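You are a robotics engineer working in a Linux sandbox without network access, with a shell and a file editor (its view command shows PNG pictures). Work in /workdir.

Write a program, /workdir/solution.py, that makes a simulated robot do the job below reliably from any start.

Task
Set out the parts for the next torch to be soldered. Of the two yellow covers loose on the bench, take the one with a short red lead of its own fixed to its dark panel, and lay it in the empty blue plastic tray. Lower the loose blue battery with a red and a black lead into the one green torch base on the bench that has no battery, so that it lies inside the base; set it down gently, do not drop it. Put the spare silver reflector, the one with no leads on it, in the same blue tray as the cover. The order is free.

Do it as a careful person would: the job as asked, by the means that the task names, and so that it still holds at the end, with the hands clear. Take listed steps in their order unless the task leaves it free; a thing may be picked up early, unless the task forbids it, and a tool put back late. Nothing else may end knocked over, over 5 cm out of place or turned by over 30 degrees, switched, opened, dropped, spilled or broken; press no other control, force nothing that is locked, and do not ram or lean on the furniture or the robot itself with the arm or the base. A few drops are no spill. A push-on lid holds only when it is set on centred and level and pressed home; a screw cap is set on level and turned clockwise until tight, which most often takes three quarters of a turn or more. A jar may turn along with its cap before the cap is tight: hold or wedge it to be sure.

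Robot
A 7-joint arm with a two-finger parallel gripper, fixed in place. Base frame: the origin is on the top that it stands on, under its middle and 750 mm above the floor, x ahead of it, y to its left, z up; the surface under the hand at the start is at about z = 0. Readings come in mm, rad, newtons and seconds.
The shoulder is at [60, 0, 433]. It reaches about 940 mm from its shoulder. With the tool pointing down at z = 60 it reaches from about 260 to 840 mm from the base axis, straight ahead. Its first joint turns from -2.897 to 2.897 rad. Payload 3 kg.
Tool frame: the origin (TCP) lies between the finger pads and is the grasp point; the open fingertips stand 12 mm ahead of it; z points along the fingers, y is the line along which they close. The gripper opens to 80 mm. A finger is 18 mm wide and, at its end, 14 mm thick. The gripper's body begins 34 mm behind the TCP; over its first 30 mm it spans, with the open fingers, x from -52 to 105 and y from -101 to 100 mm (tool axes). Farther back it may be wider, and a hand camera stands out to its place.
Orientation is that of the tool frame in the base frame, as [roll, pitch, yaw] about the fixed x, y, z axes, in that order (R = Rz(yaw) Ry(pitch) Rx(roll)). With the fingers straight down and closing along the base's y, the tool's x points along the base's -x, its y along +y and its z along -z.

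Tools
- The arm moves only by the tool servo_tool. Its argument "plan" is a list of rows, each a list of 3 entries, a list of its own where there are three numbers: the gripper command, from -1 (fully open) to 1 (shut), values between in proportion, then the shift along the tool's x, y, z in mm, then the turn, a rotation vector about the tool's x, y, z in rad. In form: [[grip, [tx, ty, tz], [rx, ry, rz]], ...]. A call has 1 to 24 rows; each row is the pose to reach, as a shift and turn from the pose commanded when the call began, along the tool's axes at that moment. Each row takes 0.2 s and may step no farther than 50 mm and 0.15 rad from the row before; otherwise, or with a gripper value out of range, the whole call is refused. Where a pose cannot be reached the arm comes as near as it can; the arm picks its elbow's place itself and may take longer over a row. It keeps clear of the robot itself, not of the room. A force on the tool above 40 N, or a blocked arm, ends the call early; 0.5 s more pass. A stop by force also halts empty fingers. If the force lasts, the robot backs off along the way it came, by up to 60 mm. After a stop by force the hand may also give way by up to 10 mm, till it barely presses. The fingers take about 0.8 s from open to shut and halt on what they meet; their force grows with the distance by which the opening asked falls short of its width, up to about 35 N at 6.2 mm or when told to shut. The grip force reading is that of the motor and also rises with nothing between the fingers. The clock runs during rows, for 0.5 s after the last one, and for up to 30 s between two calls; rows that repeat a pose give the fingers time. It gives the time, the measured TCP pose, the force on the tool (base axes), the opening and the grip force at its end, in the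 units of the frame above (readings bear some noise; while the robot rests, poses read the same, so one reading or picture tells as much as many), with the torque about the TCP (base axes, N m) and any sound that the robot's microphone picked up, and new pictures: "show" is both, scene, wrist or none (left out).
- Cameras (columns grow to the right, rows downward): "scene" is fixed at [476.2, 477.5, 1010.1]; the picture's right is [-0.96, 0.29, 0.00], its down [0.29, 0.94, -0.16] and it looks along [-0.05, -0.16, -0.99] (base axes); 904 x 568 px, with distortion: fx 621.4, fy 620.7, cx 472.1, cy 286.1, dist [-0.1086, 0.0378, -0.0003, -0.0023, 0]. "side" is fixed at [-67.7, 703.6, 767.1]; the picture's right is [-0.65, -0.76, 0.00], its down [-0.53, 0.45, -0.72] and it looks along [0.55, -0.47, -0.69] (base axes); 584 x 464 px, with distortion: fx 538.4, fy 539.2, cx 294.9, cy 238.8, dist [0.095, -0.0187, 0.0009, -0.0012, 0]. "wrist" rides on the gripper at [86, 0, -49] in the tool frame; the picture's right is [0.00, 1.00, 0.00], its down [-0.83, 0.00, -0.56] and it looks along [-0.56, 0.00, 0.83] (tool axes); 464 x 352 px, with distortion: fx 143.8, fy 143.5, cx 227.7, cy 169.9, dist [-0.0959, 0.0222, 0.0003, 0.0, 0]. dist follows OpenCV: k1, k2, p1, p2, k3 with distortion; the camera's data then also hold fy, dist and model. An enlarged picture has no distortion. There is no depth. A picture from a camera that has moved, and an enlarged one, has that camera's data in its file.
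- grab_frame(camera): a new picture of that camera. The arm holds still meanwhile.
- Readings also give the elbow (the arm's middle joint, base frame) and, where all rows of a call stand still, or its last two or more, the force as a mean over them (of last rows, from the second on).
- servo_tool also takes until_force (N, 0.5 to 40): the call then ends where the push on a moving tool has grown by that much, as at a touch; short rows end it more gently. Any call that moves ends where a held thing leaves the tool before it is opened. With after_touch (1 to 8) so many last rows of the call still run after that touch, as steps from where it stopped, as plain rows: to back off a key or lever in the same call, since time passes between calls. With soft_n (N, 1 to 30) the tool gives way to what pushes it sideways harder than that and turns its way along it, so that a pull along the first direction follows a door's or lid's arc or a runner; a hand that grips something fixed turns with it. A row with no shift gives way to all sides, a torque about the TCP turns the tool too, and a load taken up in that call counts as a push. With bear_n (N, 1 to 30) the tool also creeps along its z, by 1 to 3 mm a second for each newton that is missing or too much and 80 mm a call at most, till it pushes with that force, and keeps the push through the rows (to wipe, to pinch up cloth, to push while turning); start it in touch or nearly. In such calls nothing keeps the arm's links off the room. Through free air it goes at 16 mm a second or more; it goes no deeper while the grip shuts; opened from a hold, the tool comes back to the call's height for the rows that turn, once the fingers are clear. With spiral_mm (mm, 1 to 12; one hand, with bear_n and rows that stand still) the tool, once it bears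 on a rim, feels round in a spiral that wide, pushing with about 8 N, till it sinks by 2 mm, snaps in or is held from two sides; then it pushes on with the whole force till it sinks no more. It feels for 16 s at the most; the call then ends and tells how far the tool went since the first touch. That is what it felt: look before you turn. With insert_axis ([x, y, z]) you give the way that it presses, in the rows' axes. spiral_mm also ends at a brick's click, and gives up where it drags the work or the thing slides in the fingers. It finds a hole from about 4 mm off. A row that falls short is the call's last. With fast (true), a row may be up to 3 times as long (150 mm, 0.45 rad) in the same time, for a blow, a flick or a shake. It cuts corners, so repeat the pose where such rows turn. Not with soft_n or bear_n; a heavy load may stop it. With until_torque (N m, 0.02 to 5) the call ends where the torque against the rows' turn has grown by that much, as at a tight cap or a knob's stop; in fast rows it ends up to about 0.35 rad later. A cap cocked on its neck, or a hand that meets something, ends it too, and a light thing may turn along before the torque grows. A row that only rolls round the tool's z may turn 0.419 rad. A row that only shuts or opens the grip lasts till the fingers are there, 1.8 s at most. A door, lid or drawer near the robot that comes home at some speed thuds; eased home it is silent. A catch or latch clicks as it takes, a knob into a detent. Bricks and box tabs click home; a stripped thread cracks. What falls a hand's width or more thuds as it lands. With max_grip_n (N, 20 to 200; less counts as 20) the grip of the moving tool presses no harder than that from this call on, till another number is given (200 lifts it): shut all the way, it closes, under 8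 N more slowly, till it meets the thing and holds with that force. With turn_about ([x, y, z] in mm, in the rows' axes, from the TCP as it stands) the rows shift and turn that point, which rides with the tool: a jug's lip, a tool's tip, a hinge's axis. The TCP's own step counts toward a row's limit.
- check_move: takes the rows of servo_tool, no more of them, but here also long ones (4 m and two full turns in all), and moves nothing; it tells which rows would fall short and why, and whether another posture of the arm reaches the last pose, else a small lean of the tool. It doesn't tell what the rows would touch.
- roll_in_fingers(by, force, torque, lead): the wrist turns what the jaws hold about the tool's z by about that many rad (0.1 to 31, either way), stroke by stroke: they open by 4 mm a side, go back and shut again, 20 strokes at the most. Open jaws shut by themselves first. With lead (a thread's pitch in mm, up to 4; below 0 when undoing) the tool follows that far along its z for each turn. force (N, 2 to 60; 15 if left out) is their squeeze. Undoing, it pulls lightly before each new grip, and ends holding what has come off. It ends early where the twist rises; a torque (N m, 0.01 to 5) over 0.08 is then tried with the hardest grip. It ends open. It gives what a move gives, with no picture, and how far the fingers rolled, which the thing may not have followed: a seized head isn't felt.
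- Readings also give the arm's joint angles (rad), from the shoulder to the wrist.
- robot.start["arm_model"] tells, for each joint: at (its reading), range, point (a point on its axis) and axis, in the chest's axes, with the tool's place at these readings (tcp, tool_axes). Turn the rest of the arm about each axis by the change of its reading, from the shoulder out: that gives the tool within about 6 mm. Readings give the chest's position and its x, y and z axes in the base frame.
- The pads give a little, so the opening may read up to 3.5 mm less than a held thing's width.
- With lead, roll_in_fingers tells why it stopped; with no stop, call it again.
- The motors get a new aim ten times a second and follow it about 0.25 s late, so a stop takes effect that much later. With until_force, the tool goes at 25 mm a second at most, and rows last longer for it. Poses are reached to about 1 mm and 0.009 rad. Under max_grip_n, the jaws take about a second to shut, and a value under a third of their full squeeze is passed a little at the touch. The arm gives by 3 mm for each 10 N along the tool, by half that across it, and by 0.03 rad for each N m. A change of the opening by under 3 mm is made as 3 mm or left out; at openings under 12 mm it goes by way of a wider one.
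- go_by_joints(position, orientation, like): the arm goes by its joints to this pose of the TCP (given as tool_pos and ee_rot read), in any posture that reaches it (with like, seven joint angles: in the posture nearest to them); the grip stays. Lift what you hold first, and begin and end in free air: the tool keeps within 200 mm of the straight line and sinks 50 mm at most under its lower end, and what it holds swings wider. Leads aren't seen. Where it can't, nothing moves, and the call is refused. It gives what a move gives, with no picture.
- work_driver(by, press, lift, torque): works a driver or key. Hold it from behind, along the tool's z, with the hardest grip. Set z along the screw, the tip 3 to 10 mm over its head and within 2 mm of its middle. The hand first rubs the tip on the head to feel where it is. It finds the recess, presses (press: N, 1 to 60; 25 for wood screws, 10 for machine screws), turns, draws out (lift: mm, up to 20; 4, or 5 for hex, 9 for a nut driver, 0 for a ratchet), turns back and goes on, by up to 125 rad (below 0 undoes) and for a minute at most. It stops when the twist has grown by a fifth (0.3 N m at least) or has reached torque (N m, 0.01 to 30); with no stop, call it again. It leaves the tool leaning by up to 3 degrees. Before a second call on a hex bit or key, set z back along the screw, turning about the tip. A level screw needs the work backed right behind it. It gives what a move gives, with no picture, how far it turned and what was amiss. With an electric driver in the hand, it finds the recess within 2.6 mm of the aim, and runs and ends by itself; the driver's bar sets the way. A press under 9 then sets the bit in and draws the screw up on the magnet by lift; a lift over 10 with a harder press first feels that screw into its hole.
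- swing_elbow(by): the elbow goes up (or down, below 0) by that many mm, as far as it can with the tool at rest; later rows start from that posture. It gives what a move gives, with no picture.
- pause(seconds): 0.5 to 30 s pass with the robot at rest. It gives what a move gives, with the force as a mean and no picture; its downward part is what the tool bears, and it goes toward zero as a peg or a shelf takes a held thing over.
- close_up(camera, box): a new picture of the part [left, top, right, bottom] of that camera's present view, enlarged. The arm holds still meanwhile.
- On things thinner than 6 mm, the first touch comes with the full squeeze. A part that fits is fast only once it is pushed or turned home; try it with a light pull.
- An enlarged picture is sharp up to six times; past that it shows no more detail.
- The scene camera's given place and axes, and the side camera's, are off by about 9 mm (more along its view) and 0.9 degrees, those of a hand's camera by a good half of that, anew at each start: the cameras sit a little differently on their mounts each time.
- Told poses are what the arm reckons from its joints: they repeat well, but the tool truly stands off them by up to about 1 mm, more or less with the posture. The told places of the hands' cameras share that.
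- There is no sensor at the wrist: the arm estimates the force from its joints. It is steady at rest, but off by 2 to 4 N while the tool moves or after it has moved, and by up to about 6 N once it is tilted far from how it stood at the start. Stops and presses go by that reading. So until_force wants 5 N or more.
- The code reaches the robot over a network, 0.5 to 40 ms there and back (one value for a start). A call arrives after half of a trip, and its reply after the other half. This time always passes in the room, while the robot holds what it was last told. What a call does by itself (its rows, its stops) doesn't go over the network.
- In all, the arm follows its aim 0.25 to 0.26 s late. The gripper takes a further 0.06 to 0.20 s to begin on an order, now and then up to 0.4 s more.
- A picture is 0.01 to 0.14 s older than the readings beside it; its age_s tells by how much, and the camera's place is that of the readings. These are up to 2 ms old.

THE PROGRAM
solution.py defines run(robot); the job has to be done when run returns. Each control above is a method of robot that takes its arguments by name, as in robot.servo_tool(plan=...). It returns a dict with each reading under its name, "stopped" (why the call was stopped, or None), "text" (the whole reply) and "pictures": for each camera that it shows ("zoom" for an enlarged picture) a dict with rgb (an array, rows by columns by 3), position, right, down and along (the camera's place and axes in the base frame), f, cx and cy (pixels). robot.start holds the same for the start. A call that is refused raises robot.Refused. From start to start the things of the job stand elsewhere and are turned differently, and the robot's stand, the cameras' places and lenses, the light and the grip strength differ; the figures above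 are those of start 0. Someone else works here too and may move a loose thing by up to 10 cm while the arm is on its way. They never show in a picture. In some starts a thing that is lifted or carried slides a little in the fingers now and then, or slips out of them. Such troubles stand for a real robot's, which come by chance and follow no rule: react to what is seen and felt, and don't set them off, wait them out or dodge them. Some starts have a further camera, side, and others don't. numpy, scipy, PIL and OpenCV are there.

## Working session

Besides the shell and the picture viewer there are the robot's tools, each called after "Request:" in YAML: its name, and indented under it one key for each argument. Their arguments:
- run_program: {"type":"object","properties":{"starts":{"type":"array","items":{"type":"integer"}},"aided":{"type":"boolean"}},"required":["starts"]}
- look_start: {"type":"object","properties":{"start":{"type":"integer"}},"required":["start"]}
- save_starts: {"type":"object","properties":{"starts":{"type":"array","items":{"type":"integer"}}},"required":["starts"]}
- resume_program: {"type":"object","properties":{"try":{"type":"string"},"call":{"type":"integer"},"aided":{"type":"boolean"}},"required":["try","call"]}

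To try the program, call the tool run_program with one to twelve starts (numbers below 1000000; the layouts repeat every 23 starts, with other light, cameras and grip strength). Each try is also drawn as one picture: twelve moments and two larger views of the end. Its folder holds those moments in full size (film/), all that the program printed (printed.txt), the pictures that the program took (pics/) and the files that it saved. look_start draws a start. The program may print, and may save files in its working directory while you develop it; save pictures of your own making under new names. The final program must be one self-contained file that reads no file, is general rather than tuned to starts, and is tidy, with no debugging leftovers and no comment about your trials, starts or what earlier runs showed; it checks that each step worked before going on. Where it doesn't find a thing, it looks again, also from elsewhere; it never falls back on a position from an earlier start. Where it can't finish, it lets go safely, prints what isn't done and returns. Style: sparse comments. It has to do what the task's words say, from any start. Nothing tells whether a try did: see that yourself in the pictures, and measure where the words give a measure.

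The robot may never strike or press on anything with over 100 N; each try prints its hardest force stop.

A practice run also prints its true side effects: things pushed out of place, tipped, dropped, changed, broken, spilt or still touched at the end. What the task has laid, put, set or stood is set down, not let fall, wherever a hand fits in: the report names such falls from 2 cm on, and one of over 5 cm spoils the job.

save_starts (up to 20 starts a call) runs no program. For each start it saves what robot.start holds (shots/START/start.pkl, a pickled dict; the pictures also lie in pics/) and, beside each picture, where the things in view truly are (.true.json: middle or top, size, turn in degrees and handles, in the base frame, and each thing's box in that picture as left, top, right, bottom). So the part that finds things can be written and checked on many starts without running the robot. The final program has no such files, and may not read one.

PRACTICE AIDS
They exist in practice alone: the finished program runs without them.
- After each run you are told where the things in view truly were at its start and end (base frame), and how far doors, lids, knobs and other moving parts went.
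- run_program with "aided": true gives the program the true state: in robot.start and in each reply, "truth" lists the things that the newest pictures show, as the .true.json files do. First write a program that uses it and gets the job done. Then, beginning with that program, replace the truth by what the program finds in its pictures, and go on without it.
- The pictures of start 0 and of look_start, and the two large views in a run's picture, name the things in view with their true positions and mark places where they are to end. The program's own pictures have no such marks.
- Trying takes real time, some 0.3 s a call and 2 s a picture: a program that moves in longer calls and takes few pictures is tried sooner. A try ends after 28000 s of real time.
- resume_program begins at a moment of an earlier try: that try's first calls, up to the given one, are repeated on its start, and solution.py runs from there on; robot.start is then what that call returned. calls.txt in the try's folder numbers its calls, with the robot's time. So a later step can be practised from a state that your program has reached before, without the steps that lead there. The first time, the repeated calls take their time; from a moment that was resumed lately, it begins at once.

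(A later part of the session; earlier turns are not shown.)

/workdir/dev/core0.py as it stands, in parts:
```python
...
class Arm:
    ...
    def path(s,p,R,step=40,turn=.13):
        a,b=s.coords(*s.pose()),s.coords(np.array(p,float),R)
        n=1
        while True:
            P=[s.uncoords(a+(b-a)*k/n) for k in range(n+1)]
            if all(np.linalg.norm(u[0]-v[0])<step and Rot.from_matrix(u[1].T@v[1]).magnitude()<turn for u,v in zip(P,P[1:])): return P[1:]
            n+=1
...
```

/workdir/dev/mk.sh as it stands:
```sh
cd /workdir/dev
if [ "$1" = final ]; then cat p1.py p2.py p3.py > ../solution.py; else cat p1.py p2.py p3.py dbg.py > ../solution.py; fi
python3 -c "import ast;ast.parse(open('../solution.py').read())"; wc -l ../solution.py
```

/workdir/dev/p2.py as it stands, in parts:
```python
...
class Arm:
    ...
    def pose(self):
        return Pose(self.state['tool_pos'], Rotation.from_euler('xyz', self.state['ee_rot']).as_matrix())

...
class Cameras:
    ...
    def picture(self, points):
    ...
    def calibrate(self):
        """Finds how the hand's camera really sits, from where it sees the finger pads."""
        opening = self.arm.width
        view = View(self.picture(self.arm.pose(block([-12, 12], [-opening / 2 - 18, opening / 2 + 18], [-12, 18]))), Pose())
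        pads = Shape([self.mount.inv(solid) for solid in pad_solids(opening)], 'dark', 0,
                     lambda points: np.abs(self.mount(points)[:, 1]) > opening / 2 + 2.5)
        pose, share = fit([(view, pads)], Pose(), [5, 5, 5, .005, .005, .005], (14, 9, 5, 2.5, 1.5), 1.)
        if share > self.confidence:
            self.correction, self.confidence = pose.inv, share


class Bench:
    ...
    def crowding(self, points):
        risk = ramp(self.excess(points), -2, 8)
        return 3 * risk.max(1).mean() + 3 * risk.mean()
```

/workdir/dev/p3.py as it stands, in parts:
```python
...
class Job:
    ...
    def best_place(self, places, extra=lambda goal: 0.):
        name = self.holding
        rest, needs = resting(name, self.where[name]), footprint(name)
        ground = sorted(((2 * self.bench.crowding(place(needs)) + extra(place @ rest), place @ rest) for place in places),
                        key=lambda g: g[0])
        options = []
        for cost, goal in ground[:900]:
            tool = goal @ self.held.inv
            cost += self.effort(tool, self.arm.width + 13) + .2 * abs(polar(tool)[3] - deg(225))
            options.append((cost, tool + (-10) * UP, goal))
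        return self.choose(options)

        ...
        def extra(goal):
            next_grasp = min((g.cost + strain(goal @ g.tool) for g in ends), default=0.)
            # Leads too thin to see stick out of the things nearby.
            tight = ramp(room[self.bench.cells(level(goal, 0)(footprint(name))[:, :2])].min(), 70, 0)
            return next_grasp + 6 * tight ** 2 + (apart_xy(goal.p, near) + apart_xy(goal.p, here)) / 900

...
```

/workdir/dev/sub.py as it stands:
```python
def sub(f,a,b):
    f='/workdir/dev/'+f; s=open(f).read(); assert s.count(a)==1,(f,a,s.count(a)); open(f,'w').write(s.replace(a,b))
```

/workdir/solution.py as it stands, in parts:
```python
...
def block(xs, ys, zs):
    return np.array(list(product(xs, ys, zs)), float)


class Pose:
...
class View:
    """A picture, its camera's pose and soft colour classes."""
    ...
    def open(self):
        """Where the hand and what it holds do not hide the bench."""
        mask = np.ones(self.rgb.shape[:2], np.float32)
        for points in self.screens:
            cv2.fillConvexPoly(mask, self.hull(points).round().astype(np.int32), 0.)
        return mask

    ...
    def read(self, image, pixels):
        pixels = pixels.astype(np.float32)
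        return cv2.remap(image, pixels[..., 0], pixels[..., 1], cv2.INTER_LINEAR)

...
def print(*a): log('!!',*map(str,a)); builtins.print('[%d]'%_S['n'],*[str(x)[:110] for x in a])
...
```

```bash
cd /workdir; for s in 5001 999331; do grep -B1 "check_hold" runs/031_start$s/log.txt | grep -v "^--" | cut -c1-120 | paste - - | sed 's/  */ /g'; echo; done
```

```text
 24 26.9 fit yellow 1 0.99 moved 0.55	 24 26.9 check_hold -> None slide [0.0, 0.5, -0.2] [-3.8, -0.1, 0.0] w 38.20 z 64.40
 29 33.9 fit yellow 1 1.00 moved 1.09	 29 33.9 check_hold -> None slide [-0.8, 0.8, 0.5] [-5.1, -0.1, -0.0] w 38.20 z 66.40
 54 63.6 fit silver 1 0.95 moved 1.56	 54 63.6 check_hold -> None slide [-0.7, -0.3, 1.4] [-0.5, -0.1, 0.0] w 44.20 z 65.00
 57 66.5 fit silver 1 0.78 moved 4.12	 57 66.5 check_hold -> None slide [1.7, -1.9, -1.6] [3.5, -2.0, 0.0] w 44.20 z 69.90
 86 100.3 fit cell 1 1.00 moved 0.74	 86 100.3 check_hold -> None slide [-0.7, -0.3, -0.1] [-0.0, 1.9, 0.2] w 16.90 z 56.50
 90 105.4 fit cell 1 1.00 moved 0.83	 90 105.4 check_hold -> None slide [-0.5, -0.5, -0.9] [-0.0, 2.5, 0.1] w 16.90 z 58.20
113 133.3 fit cell 1 1.00 moved 0.67	113 133.3 check_hold -> None slide [-0.3, -0.4, -0.4] [-0.8, -0.0, -0.6] w 63.70 z 64.10
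116 139.7 fit cell 1 1.00 moved 0.98	116 139.7 check_hold -> None slide [-1.1, -0.6, 0.1] [-0.8, -0.0, -1.3] w 63.70 z 68.60

 24 25.3 fit yellow 1 0.98 moved 4.12	 24 25.3 check_hold -> None slide [-1.1, 0.1, 4.0] [-1.9, -1.3, -1.1] w 38.70 z 61.10
 28 31.9 fit yellow 1 0.98 moved 1.53	 28 31.9 check_hold -> None slide [-0.4, 0.5, 5.3] [-1.2, -1.6, -1.0] w 38.70 z 67.10
 53 61.6 fit silver 1 0.90 moved 2.38	 53 61.6 check_hold -> None slide [-0.5, 0.2, 2.3] [0.0, -0.3, -0.0] w 43.50 z 64.70
 56 64.3 fit silver 1 1.00 moved 0.53	 56 64.3 check_hold -> None slide [-0.8, 0.6, 2.2] [0.1, -0.3, 0.0] w 43.50 z 70.70
 85 98.9 fit cell 1 1.00 moved 1.52	 85 98.9 check_hold -> None slide [0.1, 0.2, 1.5] [-0.1, 2.2, 0.2] w 16.60 z 56.60
 93 106.4 fit cell 1 1.00 moved 1.07	 93 106.4 check_hold -> None slide [0.0, 0.4, 2.5] [-0.0, 0.9, 0.1] w 16.60 z 60.00
116 134.8 fit cell 1 1.00 moved 1.71	116 134.8 check_hold -> None slide [0.7, -0.0, 1.6] [-0.7, 0.0, -0.1] w 64.00 z 64.70
118 137.0 fit cell 1 1.00 moved 1.22	118 137.0 check_hold -> None slide [-0.3, 0.5, 2.0] [-0.4, 0.0, 0.6] w 64.00 z 70.50
```

```bash
cd /workdir; sh dev/mk.sh final; python - <<'E'
import ast,re,collections
s=open('solution.py').read(); t=ast.parse(s)
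names=[]
for n in ast.walk(t):
    if isinstance(n,(ast.FunctionDef,ast.ClassDef)): names.append(n.name)
    if isinstance(n,ast.Name) and isinstance(n.ctx,ast.Store): names.append(n.id)
    if isinstance(n,ast.Attribute) and isinstance(n.ctx,ast.Store): names.append(n.attr)
    if isinstance(n,ast.alias): names.append(n.asname or n.name)
    if isinstance(n,ast.arg): names.append(n.arg)
print([n for n in set(names) if len(re.findall(r'\b'+n+r'\b',s))<2])
print([(i+1,len(l)) for i,l in enumerate(s.split('\n')) if len(l)>120])
print([l.strip() for l in s.split('\n') if '#' in l and '----' not in l])
E
grep -n "open(\|import " solution.py
```

```text
1213 ../solution.py
['__call__', 'run', '__add__', '__matmul__']
[(657, 124), (1072, 122)]
['# Brightness is judged against the mat; where blue is burnt out, the hue is taken from beside it.', '# solids: convex point sets; edges: which outline points can be trusted.', "# A way of lying: the frame's height and pitch, and the colours seen from above at a height.", "# The reflector's frame lies in its rim, with x out of its mouth.", "# tool: the tool's pose in the part's frame; widths: what the fingers may read once shut.", "# Held nearly level, so that the finger at the base's tail stays above its wall.", 'return 0.  # a strip of the tray itself', "arm.rise(dip + 1)  # a fingertip on the tray's floor would drag it along", '# Leads too thin to see stick out of the things nearby.', '# A part that fell in is taken up again and set down properly, if it can be grasped.']
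5:from collections import namedtuple
6:from copy import copy
7:from functools import cached_property
8:from itertools import product
10:import cv2
11:import numpy as np
12:from scipy.linalg import eigh
13:from scipy.ndimage import distance_transform_edt, maximum_filter
14:from scipy.optimize import least_squares
15:from scipy.spatial.transform import Rotation
128:    def open(self):
```

```bash
cd /workdir/dev; python - <<'E'
from sub import sub
sub('p2.py','''        view = View(self.picture(self.arm.pose(block([-12, 12], [-opening / 2 - 18, opening / 2 + 18], [-12, 18]))), Pose())
''','''        around = block([-12, 12], [-opening / 2 - 18, opening / 2 + 18], [-12, 18])
        view = View(self.picture(self.arm.pose(around)), Pose())
''')
sub('p3.py','''        ground = sorted(((2 * self.bench.crowding(place(needs)) + extra(place @ rest), place @ rest) for place in places),
                        key=lambda g: g[0])
        options = []
        for cost, goal in ground[:900]:
''','''        ground = [(2 * self.bench.crowding(place(needs)) + extra(place @ rest), place @ rest) for place in places]
        options = []
        for cost, goal in sorted(ground, key=lambda g: g[0])[:900]:
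''')
E
sh mk.sh final; cp ../solution.py final_v1.py; python -c "import sys; sys.path.insert(0,'/workdir'); import solution; print('ok')"; rm -rf /workdir/__pycache__
```

```text
1213 ../solution.py
ok
```

Request:
run_program:
  starts: [1001,1002,1003,1004,1005,1006,1007,1008,1009,1010,1011,1012]

```text
start 1001: the program ran to its end; ended at 175 s after 151 calls; force stops 0; side effects: none; picture: runs/038_start1001/film.png
truly, at the start (base frame, mm): cover with a red lead middle [654.0, 587.0, 10.0], turned -5.0 degrees; finished goods tray middle [171.0, 391.0, 15.0], turned -105.0 degrees; wired battery middle [731.0, 530.0, 9.0], turned 19.0 degrees; empty torch base middle [535.0, 311.0, 11.0], turned -85.0 degrees; spare reflector middle [460.0, 453.0, 14.0], turned -87.0 degrees; reflector lead middle [370.0, 560.0, 25.0], turned to 0.0 degrees (shut 0.0, open 360.0); reflector lead middle [392.0, 568.0, 26.0], turned to -0.0 degrees (shut 0.0, open 360.0); black lead middle [601.0, 400.0, 9.0], turned to -0.0 degrees (shut 0.0, open 360.0); reflector lead middle [348.0, 576.0, 20.0], turned to 0.0 degrees (shut 0.0, open 360.0); reflector lead middle [417.0, 578.0, 22.0], turned to 0.0 degrees (shut 0.0, open 360.0); reflector middle [323.0, 580.0, 17.0], turned to -0.0 degrees (shut 0.0, open 360.0); reflector lead middle [356.0, 610.0, 23.0], turned to 0.0 degrees (shut 0.0, open 360.0); led strip middle [616.0, 436.0, 1.0], turned -50.0 degrees; reflector lead middle [332.0, 611.0, 23.0], turned to 0.0 degrees (shut 0.0, open 360.0); reflector lead middle [378.0, 621.0, 22.0], turned to -0.0 degrees (shut 0.0, open 360.0); green torch base middle [457.0, 591.0, 11.0], turned -156.0 degrees
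truly, at the end (base frame, mm): cover with a red lead middle [167.0, 372.0, 12.0], turned -15.0 degrees; finished goods tray middle [171.0, 390.0, 15.0], turned -104.0 degrees; wired battery middle [528.0, 344.0, 14.0], turned -86.0 degrees; empty torch base middle [534.0, 309.0, 11.0], turned -86.0 degrees; spare reflector middle [179.0, 419.0, 17.0], turned -86.0 degrees; red lead middle [184.0, 359.0, 16.0], turned to -1.7 degrees (shut 0.0, open 360.0); red lead middle [172.0, 365.0, 15.0], turned to -1.0 degrees (shut 0.0, open 360.0); red lead middle [160.0, 372.0, 13.0], turned to -0.5 degrees (shut 0.0, open 360.0); reflector middle [323.0, 580.0, 17.0], turned to -0.0 degrees (shut 0.0, open 360.0); reflector lead middle [348.0, 576.0, 20.0], turned to 0.0 degrees (shut 0.0, open 360.0); reflector lead middle [370.0, 560.0, 25.0], turned to 0.0 degrees (shut 0.0, open 360.0); reflector middle [287.0, 628.0, 17.0], turned to -0.1 degrees (shut 0.0, open 360.0); reflector lead middle [332.0, 611.0, 23.0], turned to 0.0 degrees (shut 0.0, open 360.0); reflector lead middle [313.0, 625.0, 19.0], turned to 0.0 degrees (shut 0.0, open 360.0); reflector lead middle [392.0, 568.0, 26.0], turned to -0.0 degrees (shut 0.0, open 360.0); reflector lead middle [356.0, 610.0, 23.0], turned to 0.0 degrees (shut 0.0, open 360.0)
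truly, parts that move: reflector lead turns from 0 (shut) to 360 (open) degrees: 0 at the start, 0 to 0 on the way, 0 at the end; reflector lead turns from 0 (shut) to 360 (open) degrees: -0 at the start, -0 to -0 on the way, -0 at the end; black lead turns from 0 (shut) to 360 (open) degrees: -0 at the start, -0 to -0 on the way, -0 at the end; reflector lead turns from 0 (shut) to 360 (open) degrees: 0 at the start, 0 to 0 on the way, 0 at the end; reflector lead turns from 0 (shut) to 360 (open) degrees: 0 at the start, 0 to 0 on the way, -0 at the end; reflector turns from 0 (shut) to 360 (open) degrees: -0 at the start, -0 to -0 on the way, -0 at the end; reflector lead turns from 0 (shut) to 360 (open) degrees: 0 at the start, 0 to 0 on the way, 0 at the end; reflector lead turns from 0 (shut) to 360 (open) degrees: 0 at the start, 0 to 0 on the way, 0 at the end
All three parts are in place.

start 1002: the program ran to its end; ended at 179 s after 154 calls; force stops 0; side effects: none; picture: runs/038_start1002/film.png
truly, at the start (base frame, mm): cover with a red lead middle [654.0, 537.0, 10.0], turned -5.0 degrees; finished goods tray middle [193.0, 309.0, 15.0], turned -125.0 degrees; wired battery middle [731.0, 480.0, 9.0], turned 19.0 degrees; empty torch base middle [480.0, 407.0, 11.0], turned 173.0 degrees; spare reflector middle [415.0, 321.0, 14.0], turned 109.0 degrees; reflector middle [323.0, 530.0, 17.0], turned to -0.0 degrees (shut 0.0, open 360.0); reflector lead middle [348.0, 526.0, 20.0], turned to 0.0 degrees (shut 0.0, open 360.0); reflector middle [287.0, 578.0, 17.0], turned to -0.1 degrees (shut 0.0, open 360.0); conveyor switch middle [6.0, 572.0, 69.0], turned to -24.0 degrees (shut -24.0, open 24.0); reflector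 middle [255.0, 681.0, 15.0], turned to 0.0 degrees (shut 0.0, open 360.0); green torch base middle [413.0, 590.0, 11.0], turned -160.0 degrees; green torch base middle [457.0, 541.0, 11.0], turned -156.0 degrees; reflector lead middle [380.0, 640.0, 19.0], turned to 0.0 degrees (shut 0.0, open 360.0); reflector middle [349.0, 657.0, 15.0], turned to -0.0 degrees (shut 0.0, open 360.0); reflector lead middle [277.0, 691.0, 17.0], turned to 0.0 degrees (shut 0.0, open 360.0); reflector lead middle [410.0, 653.0, 21.0], turned to -0.0 degrees (shut 0.0, open 360.0)
truly, at the end (base frame, mm): cover with a red lead middle [201.0, 325.0, 12.0], turned 145.0 degrees; finished goods tray middle [193.0, 309.0, 15.0], turned -125.0 degrees; wired battery middle [513.0, 407.0, 14.0], turned 173.0 degrees; empty torch base middle [479.0, 408.0, 11.0], turned 173.0 degrees; spare reflector middle [205.0, 257.0, 17.0], turned 89.0 degrees; reflector middle [323.0, 530.0, 17.0], turned to -0.0 degrees (shut 0.0, open 360.0); reflector lead middle [348.0, 526.0, 20.0], turned to 0.0 degrees (shut 0.0, open 360.0); reflector middle [287.0, 578.0, 17.0], turned to -0.1 degrees (shut 0.0, open 360.0); battery clip middle [513.0, 396.0, 14.0], slid to 0.8 (shut 0.0, open 2.0); green torch base middle [457.0, 541.0, 11.0], turned -156.0 degrees; green torch base middle [413.0, 590.0, 11.0], turned -160.0 degrees; reflector middle [255.0, 681.0, 15.0], turned to 0.0 degrees (shut 0.0, open 360.0); reflector lead middle [380.0, 640.0, 19.0], turned to 0.0 degrees (shut 0.0, open 360.0); reflector middle [349.0, 657.0, 15.0], turned to -0.0 degrees (shut 0.0, open 360.0); reflector lead middle [277.0, 691.0, 17.0], turned to 0.0 degrees (shut 0.0, open 360.0); grey station feed button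 middle [-206.0, 373.0, 54.0], slid to -0.0 (shut 0.0, open 3.0)
truly, parts that move: reflector turns from 0 (shut) to 360 (open) degrees: -0 at the start, -0 to -0 on the way, -0 at the end; reflector lead turns from 0 (shut) to 360 (open) degrees: 0 at the start, 0 to 0 on the way, 0 at the end; reflector turns from 0 (shut) to 360 (open) degrees: -0.1 at the start, -0.1 to -0.1 on the way, -0.1 at the end; conveyor switch turns from -24 (shut) to 24 (open) degrees: -24 at the start, -24 to -24 on the way, -24 at the end; reflector turns from 0 (shut) to 360 (open) degrees: 0 at the start, 0 to 0 on the way, 0 at the end; reflector lead turns from 0 (shut) to 360 (open) degrees: 0 at the start, 0 to 0 on the way, 0 at the end; reflector turns from 0 (shut) to 360 (open) degrees: -0 at the start, -0 to -0 on the way, -0 at the end; reflector lead turns from 0 (shut) to 360 (open) degrees: 0 at the start, 0 to 0 on the way, 0 at the end
All three parts are in place.

start 1003: the program ran to its end; ended at 176 s after 150 calls; force stops 0; side effects: none; picture: runs/038_start1003/film.png
truly, at the start (base frame, mm): cover with a red lead middle [704.0, 487.0, 10.0], turned -5.0 degrees; finished goods tray middle [229.0, 295.0, 15.0], turned -95.0 degrees; wired battery middle [781.0, 430.0, 9.0], turned 19.0 degrees; empty torch base middle [582.0, 229.0, 11.0], turned 1.0 degrees; spare reflector middle [521.0, 357.0, 14.0], turned -172.0 degrees; conveyor switch middle [56.0, 522.0, 69.0], turned to -24.0 degrees (shut -24.0, open 24.0); reflector middle [337.0, 528.0, 17.0], turned to -0.1 degrees (shut 0.0, open 360.0); reflector middle [373.0, 480.0, 17.0], turned to -0.0 degrees (shut 0.0, open 360.0); grey soldering station plug middle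 [-70.0, 433.0, 14.0], turned 0.0 degrees; reflector middle [305.0, 631.0, 15.0], turned to 0.0 degrees (shut 0.0, open 360.0); reflector lead middle [398.0, 476.0, 20.0], turned to 0.0 degrees (shut 0.0, open 360.0); reflector lead middle [327.0, 641.0, 17.0], turned to 0.0 degrees (shut 0.0, open 360.0); reflector lead middle [359.0, 656.0, 21.0], turned to -0.0 degrees (shut 0.0, open 360.0); reflector middle [399.0, 607.0, 15.0], turned to -0.0 degrees (shut 0.0, open 360.0); grey soldering station cord middle [-120.0, 443.0, 8.0]; reflector middle [127.0, 748.0, 8.0], turned to 0.4 degrees (shut 0.0, open 360.0)
truly, at the end (base frame, mm): cover with a red lead middle [228.0, 312.0, 12.0], turned 176.0 degrees; finished goods tray middle [229.0, 295.0, 15.0], turned -95.0 degrees; wired battery middle [549.0, 225.0, 14.0], turned 0.0 degrees; empty torch base middle [582.0, 229.0, 11.0], turned 0.0 degrees; spare reflector middle [265.0, 255.0, 17.0], turned -163.0 degrees; reflector middle [373.0, 480.0, 17.0], turned to -0.0 degrees (shut 0.0, open 360.0); reflector lead middle [398.0, 476.0, 20.0], turned to 0.0 degrees (shut 0.0, open 360.0); reflector middle [337.0, 528.0, 17.0], turned to -0.1 degrees (shut 0.0, open 360.0); conveyor switch middle [56.0, 522.0, 69.0], turned to -24.0 degrees (shut -24.0, open 24.0); battery clip middle [547.0, 237.0, 14.0], slid to 0.8 (shut 0.0, open 2.0); green torch base middle [463.0, 540.0, 11.0], turned -160.0 degrees; reflector middle [305.0, 631.0, 15.0], turned to 0.0 degrees (shut 0.0, open 360.0); green torch base middle [507.0, 491.0, 11.0], turned -156.0 degrees; reflector lead middle [430.0, 590.0, 19.0], turned to 0.0 degrees (shut 0.0, open 360.0); reflector middle [399.0, 607.0, 15.0], turned to -0.0 degrees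 (shut 0.0, open 360.0); reflector lead middle [327.0, 641.0, 17.0], turned to 0.0 degrees (shut 0.0, open 360.0)
truly, parts that move: conveyor switch turns from -24 (shut) to 24 (open) degrees: -24 at the start, -24 to -24 on the way, -24 at the end; reflector turns from 0 (shut) to 360 (open) degrees: -0.1 at the start, -0.1 to -0.1 on the way, -0.1 at the end; reflector turns from 0 (shut) to 360 (open) degrees: -0 at the start, -0 to -0 on the way, -0 at the end; reflector turns from 0 (shut) to 360 (open) degrees: 0 at the start, 0 to 0 on the way, 0 at the end; reflector lead turns from 0 (shut) to 360 (open) degrees: 0 at the start, 0 to 0 on the way, 0 at the end; reflector lead turns from 0 (shut) to 360 (open) degrees: 0 at the start, 0 to 0 on the way, 0 at the end; reflector lead turns from 0 (shut) to 360 (open) degrees: -0 at the start, -0 to -0 on the way, -0 at the end; reflector turns from 0 (shut) to 360 (open) degrees: -0 at the start, -0 to -0 on the way, -0 at the end
All three parts are in place.

start 1004: the program ran to its end; ended at 173 s after 151 calls; force stops 0; side effects: none; picture: runs/038_start1004/film.png
truly, at the start (base frame, mm): cover with a red lead middle [654.0, 587.0, 10.0], turned -5.0 degrees; finished goods tray middle [264.0, 394.0, 15.0], turned 26.0 degrees; wired battery middle [731.0, 530.0, 9.0], turned 19.0 degrees; empty torch base middle [550.0, 328.0, 11.0], turned 121.0 degrees; spare reflector middle [506.0, 457.0, 14.0], turned -1.0 degrees; battery clip middle [563.0, 294.0, 14.0], slid to -0.0 (shut 0.0, open 2.0); black lead middle [671.0, 357.0, 27.0], turned to -0.0 degrees (shut 0.0, open 360.0); black lead middle [711.0, 345.0, 26.0], turned to -0.0 degrees (shut 0.0, open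 360.0); torch base with white tape middle [722.0, 335.0, 11.0], turned -17.0 degrees; reflector lead middle [760.0, 330.0, 22.0], turned to -0.0 degrees (shut 0.0, open 360.0); torch button middle [743.0, 352.0, 17.0], slid to -0.0 (shut 0.0, open 2.0); led strip middle [616.0, 436.0, 1.0], turned -50.0 degrees
truly, at the end (base frame, mm): cover with a red lead middle [246.0, 384.0, 12.0], turned -63.0 degrees; finished goods tray middle [263.0, 394.0, 15.0], turned 26.0 degrees; wired battery middle [572.0, 301.0, 14.0], turned 121.0 degrees; empty torch base middle [551.0, 328.0, 11.0], turned 121.0 degrees; spare reflector middle [307.0, 371.0, 17.0], turned -49.0 degrees; red lead middle [241.0, 389.0, 13.0], turned to -0.5 degrees (shut 0.0, open 360.0); red lead middle [244.0, 375.0, 15.0], turned to -0.9 degrees (shut 0.0, open 360.0); red lead middle [248.0, 363.0, 16.0], turned to -1.4 degrees (shut 0.0, open 360.0); reflector middle [323.0, 580.0, 17.0], turned to -0.0 degrees (shut 0.0, open 360.0); torch button middle [452.0, 566.0, 17.0], slid to -0.0 (shut 0.0, open 2.0); reflector middle [287.0, 628.0, 17.0], turned to -0.1 degrees (shut 0.0, open 360.0); green torch base middle [457.0, 591.0, 11.0], turned -156.0 degrees; green torch base middle [413.0, 640.0, 11.0], turned -160.0 degrees; led strip middle [533.0, 570.0, 1.0], turned -65.0 degrees; battery clip middle [563.0, 294.0, 14.0], slid to 0.8 (shut 0.0, open 2.0); led strip middle [557.0, 568.0, 2.0], turned -134.0 degrees
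truly, parts that move: battery clip slides from 0 (shut) to 2 (open) mm: -0 at the start, -0 to 1.3 on the way, 0.8 at the end; black lead turns from 0 (shut) to 360 (open) degrees: -0 at the start, -0 to -0 on the way, -0 at the end; black lead turns from 0 (shut) to 360 (open) degrees: -0 at the start, -0 to -0 on the way, -0 at the end; reflector lead turns from 0 (shut) to 360 (open) degrees: -0 at the start, -0 to -0 on the way, -0 at the end; torch button slides from 0 (shut) to 2 (open) mm: -0 at the start, -0 to -0 on the way, -0 at the end; reflector lead turns from 0 (shut) to 360 (open) degrees: 0 at the start, 0 to 0 on the way, 0 at the end; reflector lead turns from 0 (shut) to 360 (open) degrees: 0 at the start, 0 to 0 on the way, 0 at the end; reflector turns from 0 (shut) to 360 (open) degrees: -0 at the start, -0 to -0 on the way, -0 at the end
All three parts are in place.

start 1005: the program ran to its end; ended at 169 s after 151 calls; force stops 0; side effects: none; picture: runs/038_start1005/film.png
truly, at the start (base frame, mm): cover with a red lead middle [654.0, 487.0, 10.0], turned -5.0 degrees; finished goods tray middle [224.0, 309.0, 15.0], turned 160.0 degrees; wired battery middle [731.0, 430.0, 9.0], turned 19.0 degrees; empty torch base middle [478.0, 195.0, 11.0], turned -153.0 degrees; spare reflector middle [481.0, 349.0, 14.0], turned -32.0 degrees; reflector lead middle [392.0, 468.0, 26.0], turned to -0.0 degrees (shut 0.0, open 360.0); reflector lead middle [348.0, 476.0, 20.0], turned to 0.0 degrees (shut 0.0, open 360.0); reflector middle [323.0, 480.0, 17.0], turned to -0.0 degrees (shut 0.0, open 360.0); reflector lead middle [356.0, 510.0, 23.0], turned to 0.0 degrees (shut 0.0, open 360.0); torch button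 middle [407.0, 515.0, 17.0], slid to -0.0 (shut 0.0, open 2.0); torch button middle [452.0, 466.0, 17.0], slid to -0.0 (shut 0.0, open 2.0); reflector middle [287.0, 528.0, 17.0], turned to -0.1 degrees (shut 0.0, open 360.0); green torch base middle [457.0, 491.0, 11.0], turned -156.0 degrees; green torch base middle [413.0, 540.0, 11.0], turned -160.0 degrees; reflector lead middle [380.0, 590.0, 19.0], turned to 0.0 degrees (shut 0.0, open 360.0); reflector middle [349.0, 607.0, 15.0], turned to -0.0 degrees (shut 0.0, open 360.0)
truly, at the end (base frame, mm): cover with a red lead middle [240.0, 302.0, 12.0], turned -110.0 degrees; finished goods tray middle [224.0, 309.0, 15.0], turned 160.0 degrees; wired battery middle [506.0, 216.0, 14.0], turned -153.0 degrees; empty torch base middle [478.0, 197.0, 11.0], turned -153.0 degrees; spare reflector middle [190.0, 320.0, 17.0], turned 52.0 degrees; red lead middle [232.0, 298.0, 15.0], turned to -0.8 degrees (shut 0.0, open 360.0); red lead middle [240.0, 309.0, 13.0], turned to -0.4 degrees (shut 0.0, open 360.0); red lead middle [226.0, 287.0, 16.0], turned to -1.3 degrees (shut 0.0, open 360.0); conveyor switch middle [6.0, 522.0, 69.0], turned to -24.0 degrees (shut -24.0, open 24.0); reflector middle [323.0, 480.0, 17.0], turned to -0.0 degrees (shut 0.0, open 360.0); reflector middle [287.0, 528.0, 17.0], turned to -0.1 degrees (shut 0.0, open 360.0); reflector lead middle [348.0, 476.0, 20.0], turned to 0.0 degrees (shut 0.0, open 360.0); reflector lead middle [356.0, 510.0, 23.0], turned to 0.0 degrees (shut 0.0, open 360.0); reflector lead middle [392.0, 468.0, 26.0], turned to -0.0 degrees (shut 0.0, open 360.0); grey soldering station plug middle [-120.0, 433.0, 14.0], turned 0.0 degrees; reflector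 middle [255.0, 631.0, 15.0], turned to 0.0 degrees (shut 0.0, open 360.0)
truly, parts that move: reflector lead turns from 0 (shut) to 360 (open) degrees: -0 at the start, -0 to -0 on the way, -0 at the end; reflector lead turns from 0 (shut) to 360 (open) degrees: 0 at the start, 0 to 0 on the way, 0 at the end; reflector turns from 0 (shut) to 360 (open) degrees: -0 at the start, -0 to -0 on the way, -0 at the end; reflector lead turns from 0 (shut) to 360 (open) degrees: 0 at the start, 0 to 0 on the way, 0 at the end; torch button slides from 0 (shut) to 2 (open) mm: -0 at the start, -0 to -0 on the way, -0 at the end; reflector turns from 0 (shut) to 360 (open) degrees: -0.1 at the start, -0.1 to -0.1 on the way, -0.1 at the end; reflector lead turns from 0 (shut) to 360 (open) degrees: 0 at the start, 0 to 0 on the way, 0 at the end; reflector turns from 0 (shut) to 360 (open) degrees: -0 at the start, -0 to -0 on the way, -0 at the end
All three parts are in place.

start 1006: the program ran to its end; ended at 176 s after 149 calls; force stops 0; side effects: none; picture: runs/038_start1006/film.png
truly, at the start (base frame, mm): cover with a red lead middle [704.0, 537.0, 10.0], turned -5.0 degrees; finished goods tray middle [249.0, 328.0, 15.0], turned -146.0 degrees; wired battery middle [781.0, 480.0, 9.0], turned 19.0 degrees; empty torch base middle [602.0, 327.0, 11.0], turned -1.0 degrees; spare reflector middle [419.0, 355.0, 14.0], turned 105.0 degrees; reflector lead middle [442.0, 518.0, 26.0], turned to -0.0 degrees (shut 0.0, open 360.0); reflector lead middle [398.0, 526.0, 20.0], turned to 0.0 degrees (shut 0.0, open 360.0); reflector middle [373.0, 530.0, 17.0], turned to -0.0 degrees (shut 0.0, open 360.0); reflector lead middle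 [467.0, 528.0, 22.0], turned to 0.0 degrees (shut 0.0, open 360.0); reflector lead middle [382.0, 561.0, 23.0], turned to 0.0 degrees (shut 0.0, open 360.0); reflector lead middle [406.0, 560.0, 23.0], turned to 0.0 degrees (shut 0.0, open 360.0); reflector lead middle [428.0, 571.0, 22.0], turned to -0.0 degrees (shut 0.0, open 360.0); reflector lead middle [363.0, 575.0, 19.0], turned to 0.0 degrees (shut 0.0, open 360.0); reflector middle [337.0, 578.0, 17.0], turned to -0.1 degrees (shut 0.0, open 360.0); green torch base middle [507.0, 541.0, 11.0], turned -156.0 degrees; green torch base middle [463.0, 590.0, 11.0], turned -160.0 degrees
truly, at the end (base frame, mm): cover with a red lead middle [235.0, 318.0, 12.0], turned -56.0 degrees; finished goods tray middle [249.0, 328.0, 15.0], turned -146.0 degrees; wired battery middle [568.0, 324.0, 14.0], turned -2.0 degrees; empty torch base middle [602.0, 327.0, 11.0], turned -2.0 degrees; spare reflector middle [283.0, 329.0, 17.0], turned 50.0 degrees; red lead middle [229.0, 323.0, 13.0], turned to -0.5 degrees (shut 0.0, open 360.0); red lead middle [234.0, 309.0, 15.0], turned to -1.0 degrees (shut 0.0, open 360.0); red lead middle [239.0, 298.0, 16.0], turned to -1.6 degrees (shut 0.0, open 360.0); reflector middle [373.0, 530.0, 17.0], turned to -0.0 degrees (shut 0.0, open 360.0); conveyor switch middle [56.0, 572.0, 69.0], turned to -24.0 degrees (shut -24.0, open 24.0); reflector middle [337.0, 578.0, 17.0], turned to -0.1 degrees (shut 0.0, open 360.0); reflector lead middle [398.0, 526.0, 20.0], turned to 0.0 degrees (shut 0.0, open 360.0); reflector lead middle [363.0, 575.0, 19.0], turned to 0.0 degrees (shut 0.0, open 360.0); reflector lead middle [382.0, 561.0, 23.0], turned to 0.0 degrees (shut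 0.0, open 360.0); reflector lead middle [406.0, 560.0, 23.0], turned to 0.0 degrees (shut 0.0, open 360.0); reflector lead middle [442.0, 518.0, 26.0], turned to -0.0 degrees (shut 0.0, open 360.0)
truly, parts that move: reflector lead turns from 0 (shut) to 360 (open) degrees: -0 at the start, -0 to -0 on the way, -0 at the end; reflector lead turns from 0 (shut) to 360 (open) degrees: 0 at the start, 0 to 0 on the way, 0 at the end; reflector turns from 0 (shut) to 360 (open) degrees: -0 at the start, -0 to -0 on the way, -0 at the end; reflector lead turns from 0 (shut) to 360 (open) degrees: 0 at the start, 0 to 0 on the way, -0 at the end; reflector lead turns from 0 (shut) to 360 (open) degrees: 0 at the start, 0 to 0 on the way, 0 at the end; reflector lead turns from 0 (shut) to 360 (open) degrees: 0 at the start, 0 to 0 on the way, 0 at the end; reflector lead turns from 0 (shut) to 360 (open) degrees: -0 at the start, -0 to -0 on the way, -0 at the end; reflector lead turns from 0 (shut) to 360 (open) degrees: 0 at the start, 0 to 0 on the way, 0 at the end
All three parts are in place.

start 1007: the program ran to its end; ended at 187 s after 154 calls; force stops 0; side effects: none; picture: runs/038_start1007/film.png
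truly, at the start (base frame, mm): cover with a red lead middle [654.0, 537.0, 10.0], turned -5.0 degrees; finished goods tray middle [217.0, 314.0, 15.0], turned -116.0 degrees; wired battery middle [731.0, 480.0, 9.0], turned 19.0 degrees; empty torch base middle [531.0, 344.0, 11.0], turned 102.0 degrees; spare reflector middle [388.0, 361.0, 14.0], turned -13.0 degrees; conveyor switch middle [6.0, 572.0, 69.0], turned to -24.0 degrees (shut -24.0, open 24.0); grey soldering station plug middle [-120.0, 483.0, 14.0], turned 0.0 degrees; reflector middle [287.0, 578.0, 17.0], turned to -0.1 degrees (shut 0.0, open 360.0); reflector middle [255.0, 681.0, 15.0], turned to 0.0 degrees (shut 0.0, open 360.0); reflector middle [323.0, 530.0, 17.0], turned to -0.0 degrees (shut 0.0, open 360.0); grey station feeder switch middle [-256.0, 460.0, 150.0], turned to 24.0 degrees (shut -24.0, open 24.0); grey station solder reel middle [-260.0, 541.0, 127.0], turned 0.0 degrees; grey soldering station cord middle [-170.0, 493.0, 8.0]; reflector middle [77.0, 798.0, 8.0], turned to 0.4 degrees (shut 0.0, open 360.0); reflector middle [349.0, 657.0, 15.0], turned to -0.0 degrees (shut 0.0, open 360.0); grey soldering station middle [-240.0, 462.0, 81.0], turned 90.0 degrees
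truly, at the end (base frame, mm): cover with a red lead middle [223.0, 331.0, 12.0], turned 155.0 degrees; finished goods tray middle [217.0, 314.0, 15.0], turned -116.0 degrees; wired battery middle [544.0, 311.0, 14.0], turned 101.0 degrees; empty torch base middle [534.0, 343.0, 11.0], turned 101.0 degrees; spare reflector middle [218.0, 273.0, 17.0], turned 125.0 degrees; red lead middle [219.0, 339.0, 15.0], turned to -1.1 degrees (shut 0.0, open 360.0); red lead middle [230.0, 330.0, 13.0], turned to -0.5 degrees (shut 0.0, open 360.0); reflector middle [323.0, 530.0, 17.0], turned to -0.0 degrees (shut 0.0, open 360.0); reflector middle [287.0, 578.0, 17.0], turned to -0.1 degrees (shut 0.0, open 360.0); conveyor switch middle [6.0, 572.0, 69.0], turned to -24.0 degrees (shut -24.0, open 24.0); torch button middle [510.0, 354.0, 17.0], slid to -0.0 (shut 0.0, open 2.0); grey soldering station plug middle [-120.0, 483.0, 14.0], turned 0.0 degrees; battery clip middle [533.0, 307.0, 14.0], slid to 0.8 (shut 0.0, open 2.0); green torch base middle [457.0, 541.0, 11.0], turned -156.0 degrees; reflector middle [255.0, 681.0, 15.0], turned to 0.0 degrees (shut 0.0, open 360.0); green torch base middle [413.0, 590.0, 11.0], turned -160.0 degrees
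truly, parts that move: conveyor switch turns from -24 (shut) to 24 (open) degrees: -24 at the start, -24 to -24 on the way, -24 at the end; reflector turns from 0 (shut) to 360 (open) degrees: -0.1 at the start, -0.1 to -0.1 on the way, -0.1 at the end; reflector turns from 0 (shut) to 360 (open) degrees: 0 at the start, 0 to 0 on the way, 0 at the end; reflector turns from 0 (shut) to 360 (open) degrees: -0 at the start, -0 to -0 on the way, -0 at the end; grey station feeder switch turns from -24 (shut) to 24 (open) degrees: 24 at the start, 24 to 24 on the way, 24 at the end; reflector turns from 0 (shut) to 360 (open) degrees: 0.4 at the start, 0.4 to 0.4 on the way, 0.4 at the end; reflector turns from 0 (shut) to 360 (open) degrees: -0 at the start, -0 to -0 on the way, -0 at the end; reflector lead turns from 0 (shut) to 360 (open) degrees: 0 at the start, 0 to 0 on the way, 0 at the end
All three parts are in place.

start 1008: the program ran to its end; ended at 173 s after 150 calls; force stops 0; side effects: none; picture: runs/038_start1008/film.png
truly, at the start (base frame, mm): cover with a red lead middle [654.0, 587.0, 10.0], turned -5.0 degrees; finished goods tray middle [223.0, 478.0, 15.0], turned -172.0 degrees; wired battery middle [731.0, 530.0, 9.0], turned 19.0 degrees; empty torch base middle [552.0, 377.0, 11.0], turned -1.0 degrees; spare reflector middle [503.0, 449.0, 14.0], turned -171.0 degrees; conveyor switch middle [6.0, 622.0, 69.0], turned to -24.0 degrees (shut -24.0, open 24.0); grey soldering station plug middle [-120.0, 533.0, 14.0], turned 0.0 degrees; grey station feeder switch middle [-256.0, 510.0, 150.0], turned to 24.0 degrees (shut -24.0, open 24.0); grey soldering station cord middle [-170.0, 543.0, 8.0]; grey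 station solder reel middle [-260.0, 591.0, 127.0], turned 0.0 degrees; grey soldering station middle [-240.0, 512.0, 81.0], turned 90.0 degrees; reflector middle [287.0, 628.0, 17.0], turned to -0.1 degrees (shut 0.0, open 360.0); reflector middle [323.0, 580.0, 17.0], turned to -0.0 degrees (shut 0.0, open 360.0); reflector middle [255.0, 731.0, 15.0], turned to 0.0 degrees (shut 0.0, open 360.0); solder feed tube middle [-303.0, 325.0, 35.0]; reflector middle [77.0, 848.0, 8.0], turned to 0.4 degrees (shut 0.0, open 360.0)
truly, at the end (base frame, mm): cover with a red lead middle [206.0, 474.0, 12.0], turned -82.0 degrees; finished goods tray middle [223.0, 478.0, 15.0], turned -172.0 degrees; wired battery middle [522.0, 373.0, 15.0], turned -2.0 degrees; empty torch base middle [553.0, 375.0, 11.0], turned -2.0 degrees; spare reflector middle [260.0, 444.0, 17.0], turned -88.0 degrees; red lead middle [204.0, 481.0, 13.0], turned to -0.4 degrees (shut 0.0, open 360.0); red lead middle [202.0, 467.0, 15.0], turned to -0.9 degrees (shut 0.0, open 360.0); red lead middle [201.0, 454.0, 16.0], turned to -1.8 degrees (shut 0.0, open 360.0); reflector middle [323.0, 580.0, 17.0], turned to -0.0 degrees (shut 0.0, open 360.0); reflector middle [287.0, 628.0, 17.0], turned to -0.1 degrees (shut 0.0, open 360.0); reflector middle [255.0, 731.0, 15.0], turned to 0.0 degrees (shut 0.0, open 360.0); conveyor switch middle [6.0, 622.0, 69.0], turned to -24.0 degrees (shut -24.0, open 24.0); reflector middle [349.0, 707.0, 15.0], turned to -0.0 degrees (shut 0.0, open 360.0); green torch base middle [413.0, 640.0, 11.0], turned -160.0 degrees; green torch base middle [457.0, 591.0, 11.0], turned -156.0 degrees; torch button middle [391.0, 783.0, 47.0], slid to -0.0 (shut 0.0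, open 2.0)
truly, parts that move: conveyor switch turns from -24 (shut) to 24 (open) degrees: -24 at the start, -24 to -24 on the way, -24 at the end; grey station feeder switch turns from -24 (shut) to 24 (open) degrees: 24 at the start, 24 to 24 on the way, 24 at the end; reflector turns from 0 (shut) to 360 (open) degrees: -0.1 at the start, -0.1 to -0.1 on the way, -0.1 at the end; reflector turns from 0 (shut) to 360 (open) degrees: -0 at the start, -0 to -0 on the way, -0 at the end; reflector turns from 0 (shut) to 360 (open) degrees: 0 at the start, 0 to 0 on the way, 0 at the end; reflector turns from 0 (shut) to 360 (open) degrees: 0.4 at the start, 0.4 to 0.4 on the way, 0.4 at the end; reflector turns from 0 (shut) to 360 (open) degrees: -0 at the start, -0 to -0 on the way, -0 at the end; torch button slides from 0 (shut) to 2 (open) mm: -0 at the start, -0 to -0 on the way, -0 at the end
All three parts are in place.

start 1009: the program ran to its end; ended at 174 s after 151 calls; force stops 0; side effects: none; picture: runs/038_start1009/film.png
truly, at the start (base frame, mm): cover with a red lead middle [654.0, 537.0, 10.0], turned -5.0 degrees; finished goods tray middle [306.0, 258.0, 15.0], turned -89.0 degrees; wired battery middle [731.0, 480.0, 9.0], turned 19.0 degrees; empty torch base middle [521.0, 338.0, 11.0], turned 97.0 degrees; spare reflector middle [348.0, 376.0, 14.0], turned -12.0 degrees; torch button middle [498.0, 350.0, 17.0], slid to -0.0 (shut 0.0, open 2.0); black lead middle [632.0, 322.0, 19.0], turned to -0.0 degrees (shut 0.0, open 360.0); black lead middle [601.0, 350.0, 9.0], turned to -0.0 degrees (shut 0.0, open 360.0); black lead middle [671.0, 307.0, 27.0], turned to -0.0 degrees (shut 0.0, open 360.0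); led strip middle [616.0, 386.0, 1.0], turned -50.0 degrees; torch base with white tape middle [722.0, 285.0, 11.0], turned -17.0 degrees
truly, at the end (base frame, mm): cover with a red lead middle [305.0, 242.0, 12.0], turned -180.0 degrees; finished goods tray middle [306.0, 258.0, 15.0], turned -89.0 degrees; wired battery middle [532.0, 306.0, 15.0], turned 95.0 degrees; empty torch base middle [525.0, 337.0, 11.0], turned 95.0 degrees; spare reflector middle [346.0, 294.0, 17.0], turned -11.0 degrees; red lead middle [298.0, 247.0, 15.0], turned to -1.0 degrees (shut 0.0, open 360.0); red lead middle [285.0, 249.0, 16.0], turned to -1.6 degrees (shut 0.0, open 360.0); red lead middle [311.0, 243.0, 13.0], turned to -0.5 degrees (shut 0.0, open 360.0); reflector lead middle [370.0, 510.0, 25.0], turned to 0.0 degrees (shut 0.0, open 360.0); reflector lead middle [392.0, 518.0, 26.0], turned to -0.0 degrees (shut 0.0, open 360.0); reflector lead middle [348.0, 526.0, 20.0], turned to 0.0 degrees (shut 0.0, open 360.0); reflector middle [323.0, 530.0, 17.0], turned to -0.0 degrees (shut 0.0, open 360.0); torch button middle [502.0, 350.0, 17.0], slid to -0.0 (shut 0.0, open 2.0); reflector lead middle [417.0, 528.0, 22.0], turned to -0.0 degrees (shut 0.0, open 360.0); reflector lead middle [332.0, 561.0, 23.0], turned to 0.0 degrees (shut 0.0, open 360.0); reflector lead middle [356.0, 560.0, 23.0], turned to 0.0 degrees (shut 0.0, open 360.0)
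truly, parts that move: torch button slides from 0 (shut) to 2 (open) mm: -0 at the start, -0 to -0 on the way, -0 at the end; black lead turns from 0 (shut) to 360 (open) degrees: -0 at the start, -0 to -0 on the way, -0 at the end; black lead turns from 0 (shut) to 360 (open) degrees: -0 at the start, -0 to -0 on the way, -0 at the end; black lead turns from 0 (shut) to 360 (open) degrees: -0 at the start, -0 to -0 on the way, -0 at the end; reflector lead turns from 0 (shut) to 360 (open) degrees: 0 at the start, 0 to 0 on the way, 0 at the end; reflector lead turns from 0 (shut) to 360 (open) degrees: -0 at the start, -0 to -0 on the way, -0 at the end; reflector lead turns from 0 (shut) to 360 (open) degrees: 0 at the start, 0 to 0 on the way, 0 at the end; reflector lead turns from 0 (shut) to 360 (open) degrees: 0 at the start, 0 to 0 on the way, -0 at the end
All three parts are in place.

start 1010: the program ran to its end; ended at 173 s after 144 calls; force stops 0; side effects: none; picture: runs/038_start1010/film.png
truly, at the start (base frame, mm): cover with a red lead middle [807.0, -118.0, 10.0], turned -50.0 degrees; finished goods tray middle [364.0, 64.0, 15.0], turned 89.0 degrees; wired battery middle [821.0, -212.0, 9.0], turned -26.0 degrees; empty torch base middle [543.0, -216.0, 11.0], turned 65.0 degrees; spare reflector middle [535.0, -92.0, 14.0], turned -132.0 degrees; led strip middle [673.0, -197.0, 1.0], turned -95.0 degrees; led strip middle [716.0, -226.0, 1.0], turned -40.0 degrees; reflector lead middle [633.0, 43.0, 22.0], turned to 0.0 degrees (shut 0.0, open 360.0); torch base with white tape middle [677.0, -344.0, 11.0], turned -62.0 degrees; led strip middle [709.0, -44.0, 1.0], turned -110.0 degrees; led strip middle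 [725.0, -63.0, 2.0], turned -179.0 degrees; led strip middle [741.0, -218.0, 1.0], turned -92.0 degrees; green torch base middle [670.0, 25.0, 11.0], turned 159.0 degrees; solder wire middle [772.0, -180.0, 1.0], turned -45.0 degrees; reflector lead middle [583.0, 91.0, 20.0], turned to 0.0 degrees (shut 0.0, open 360.0); yellow torch cover middle [736.0, -337.0, 9.0], turned -57.0 degrees
truly, at the end (base frame, mm): cover with a red lead middle [361.0, 48.0, 12.0], turned -1.0 degrees; finished goods tray middle [364.0, 65.0, 15.0], turned 89.0 degrees; wired battery middle [532.0, -248.0, 14.0], turned 67.0 degrees; empty torch base middle [541.0, -215.0, 11.0], turned 67.0 degrees; spare reflector middle [365.0, 99.0, 17.0], turned -104.0 degrees; red lead middle [380.0, 39.0, 16.0], turned to -1.3 degrees (shut 0.0, open 360.0); red lead middle [367.0, 42.0, 15.0], turned to -0.8 degrees (shut 0.0, open 360.0); red lead middle [354.0, 46.0, 13.0], turned to -0.4 degrees (shut 0.0, open 360.0); reflector middle [568.0, 111.0, 17.0], turned to -0.0 degrees (shut 0.0, open 360.0); reflector lead middle [583.0, 91.0, 20.0], turned to 0.0 degrees (shut 0.0, open 360.0); reflector middle [576.0, 170.0, 17.0], turned to -0.1 degrees (shut 0.0, open 360.0); reflector lead middle [633.0, 43.0, 22.0], turned to -0.0 degrees (shut 0.0, open 360.0); green torch base middle [674.0, 90.0, 11.0], turned 155.0 degrees; green torch base middle [670.0, 25.0, 11.0], turned 159.0 degrees; reflector lead middle [686.0, 148.0, 19.0], turned to 0.0 degrees (shut 0.0, open 360.0); reflector middle [675.0, 183.0, 15.0], turned to -0.0 degrees (shut 0.0, open 360.0)
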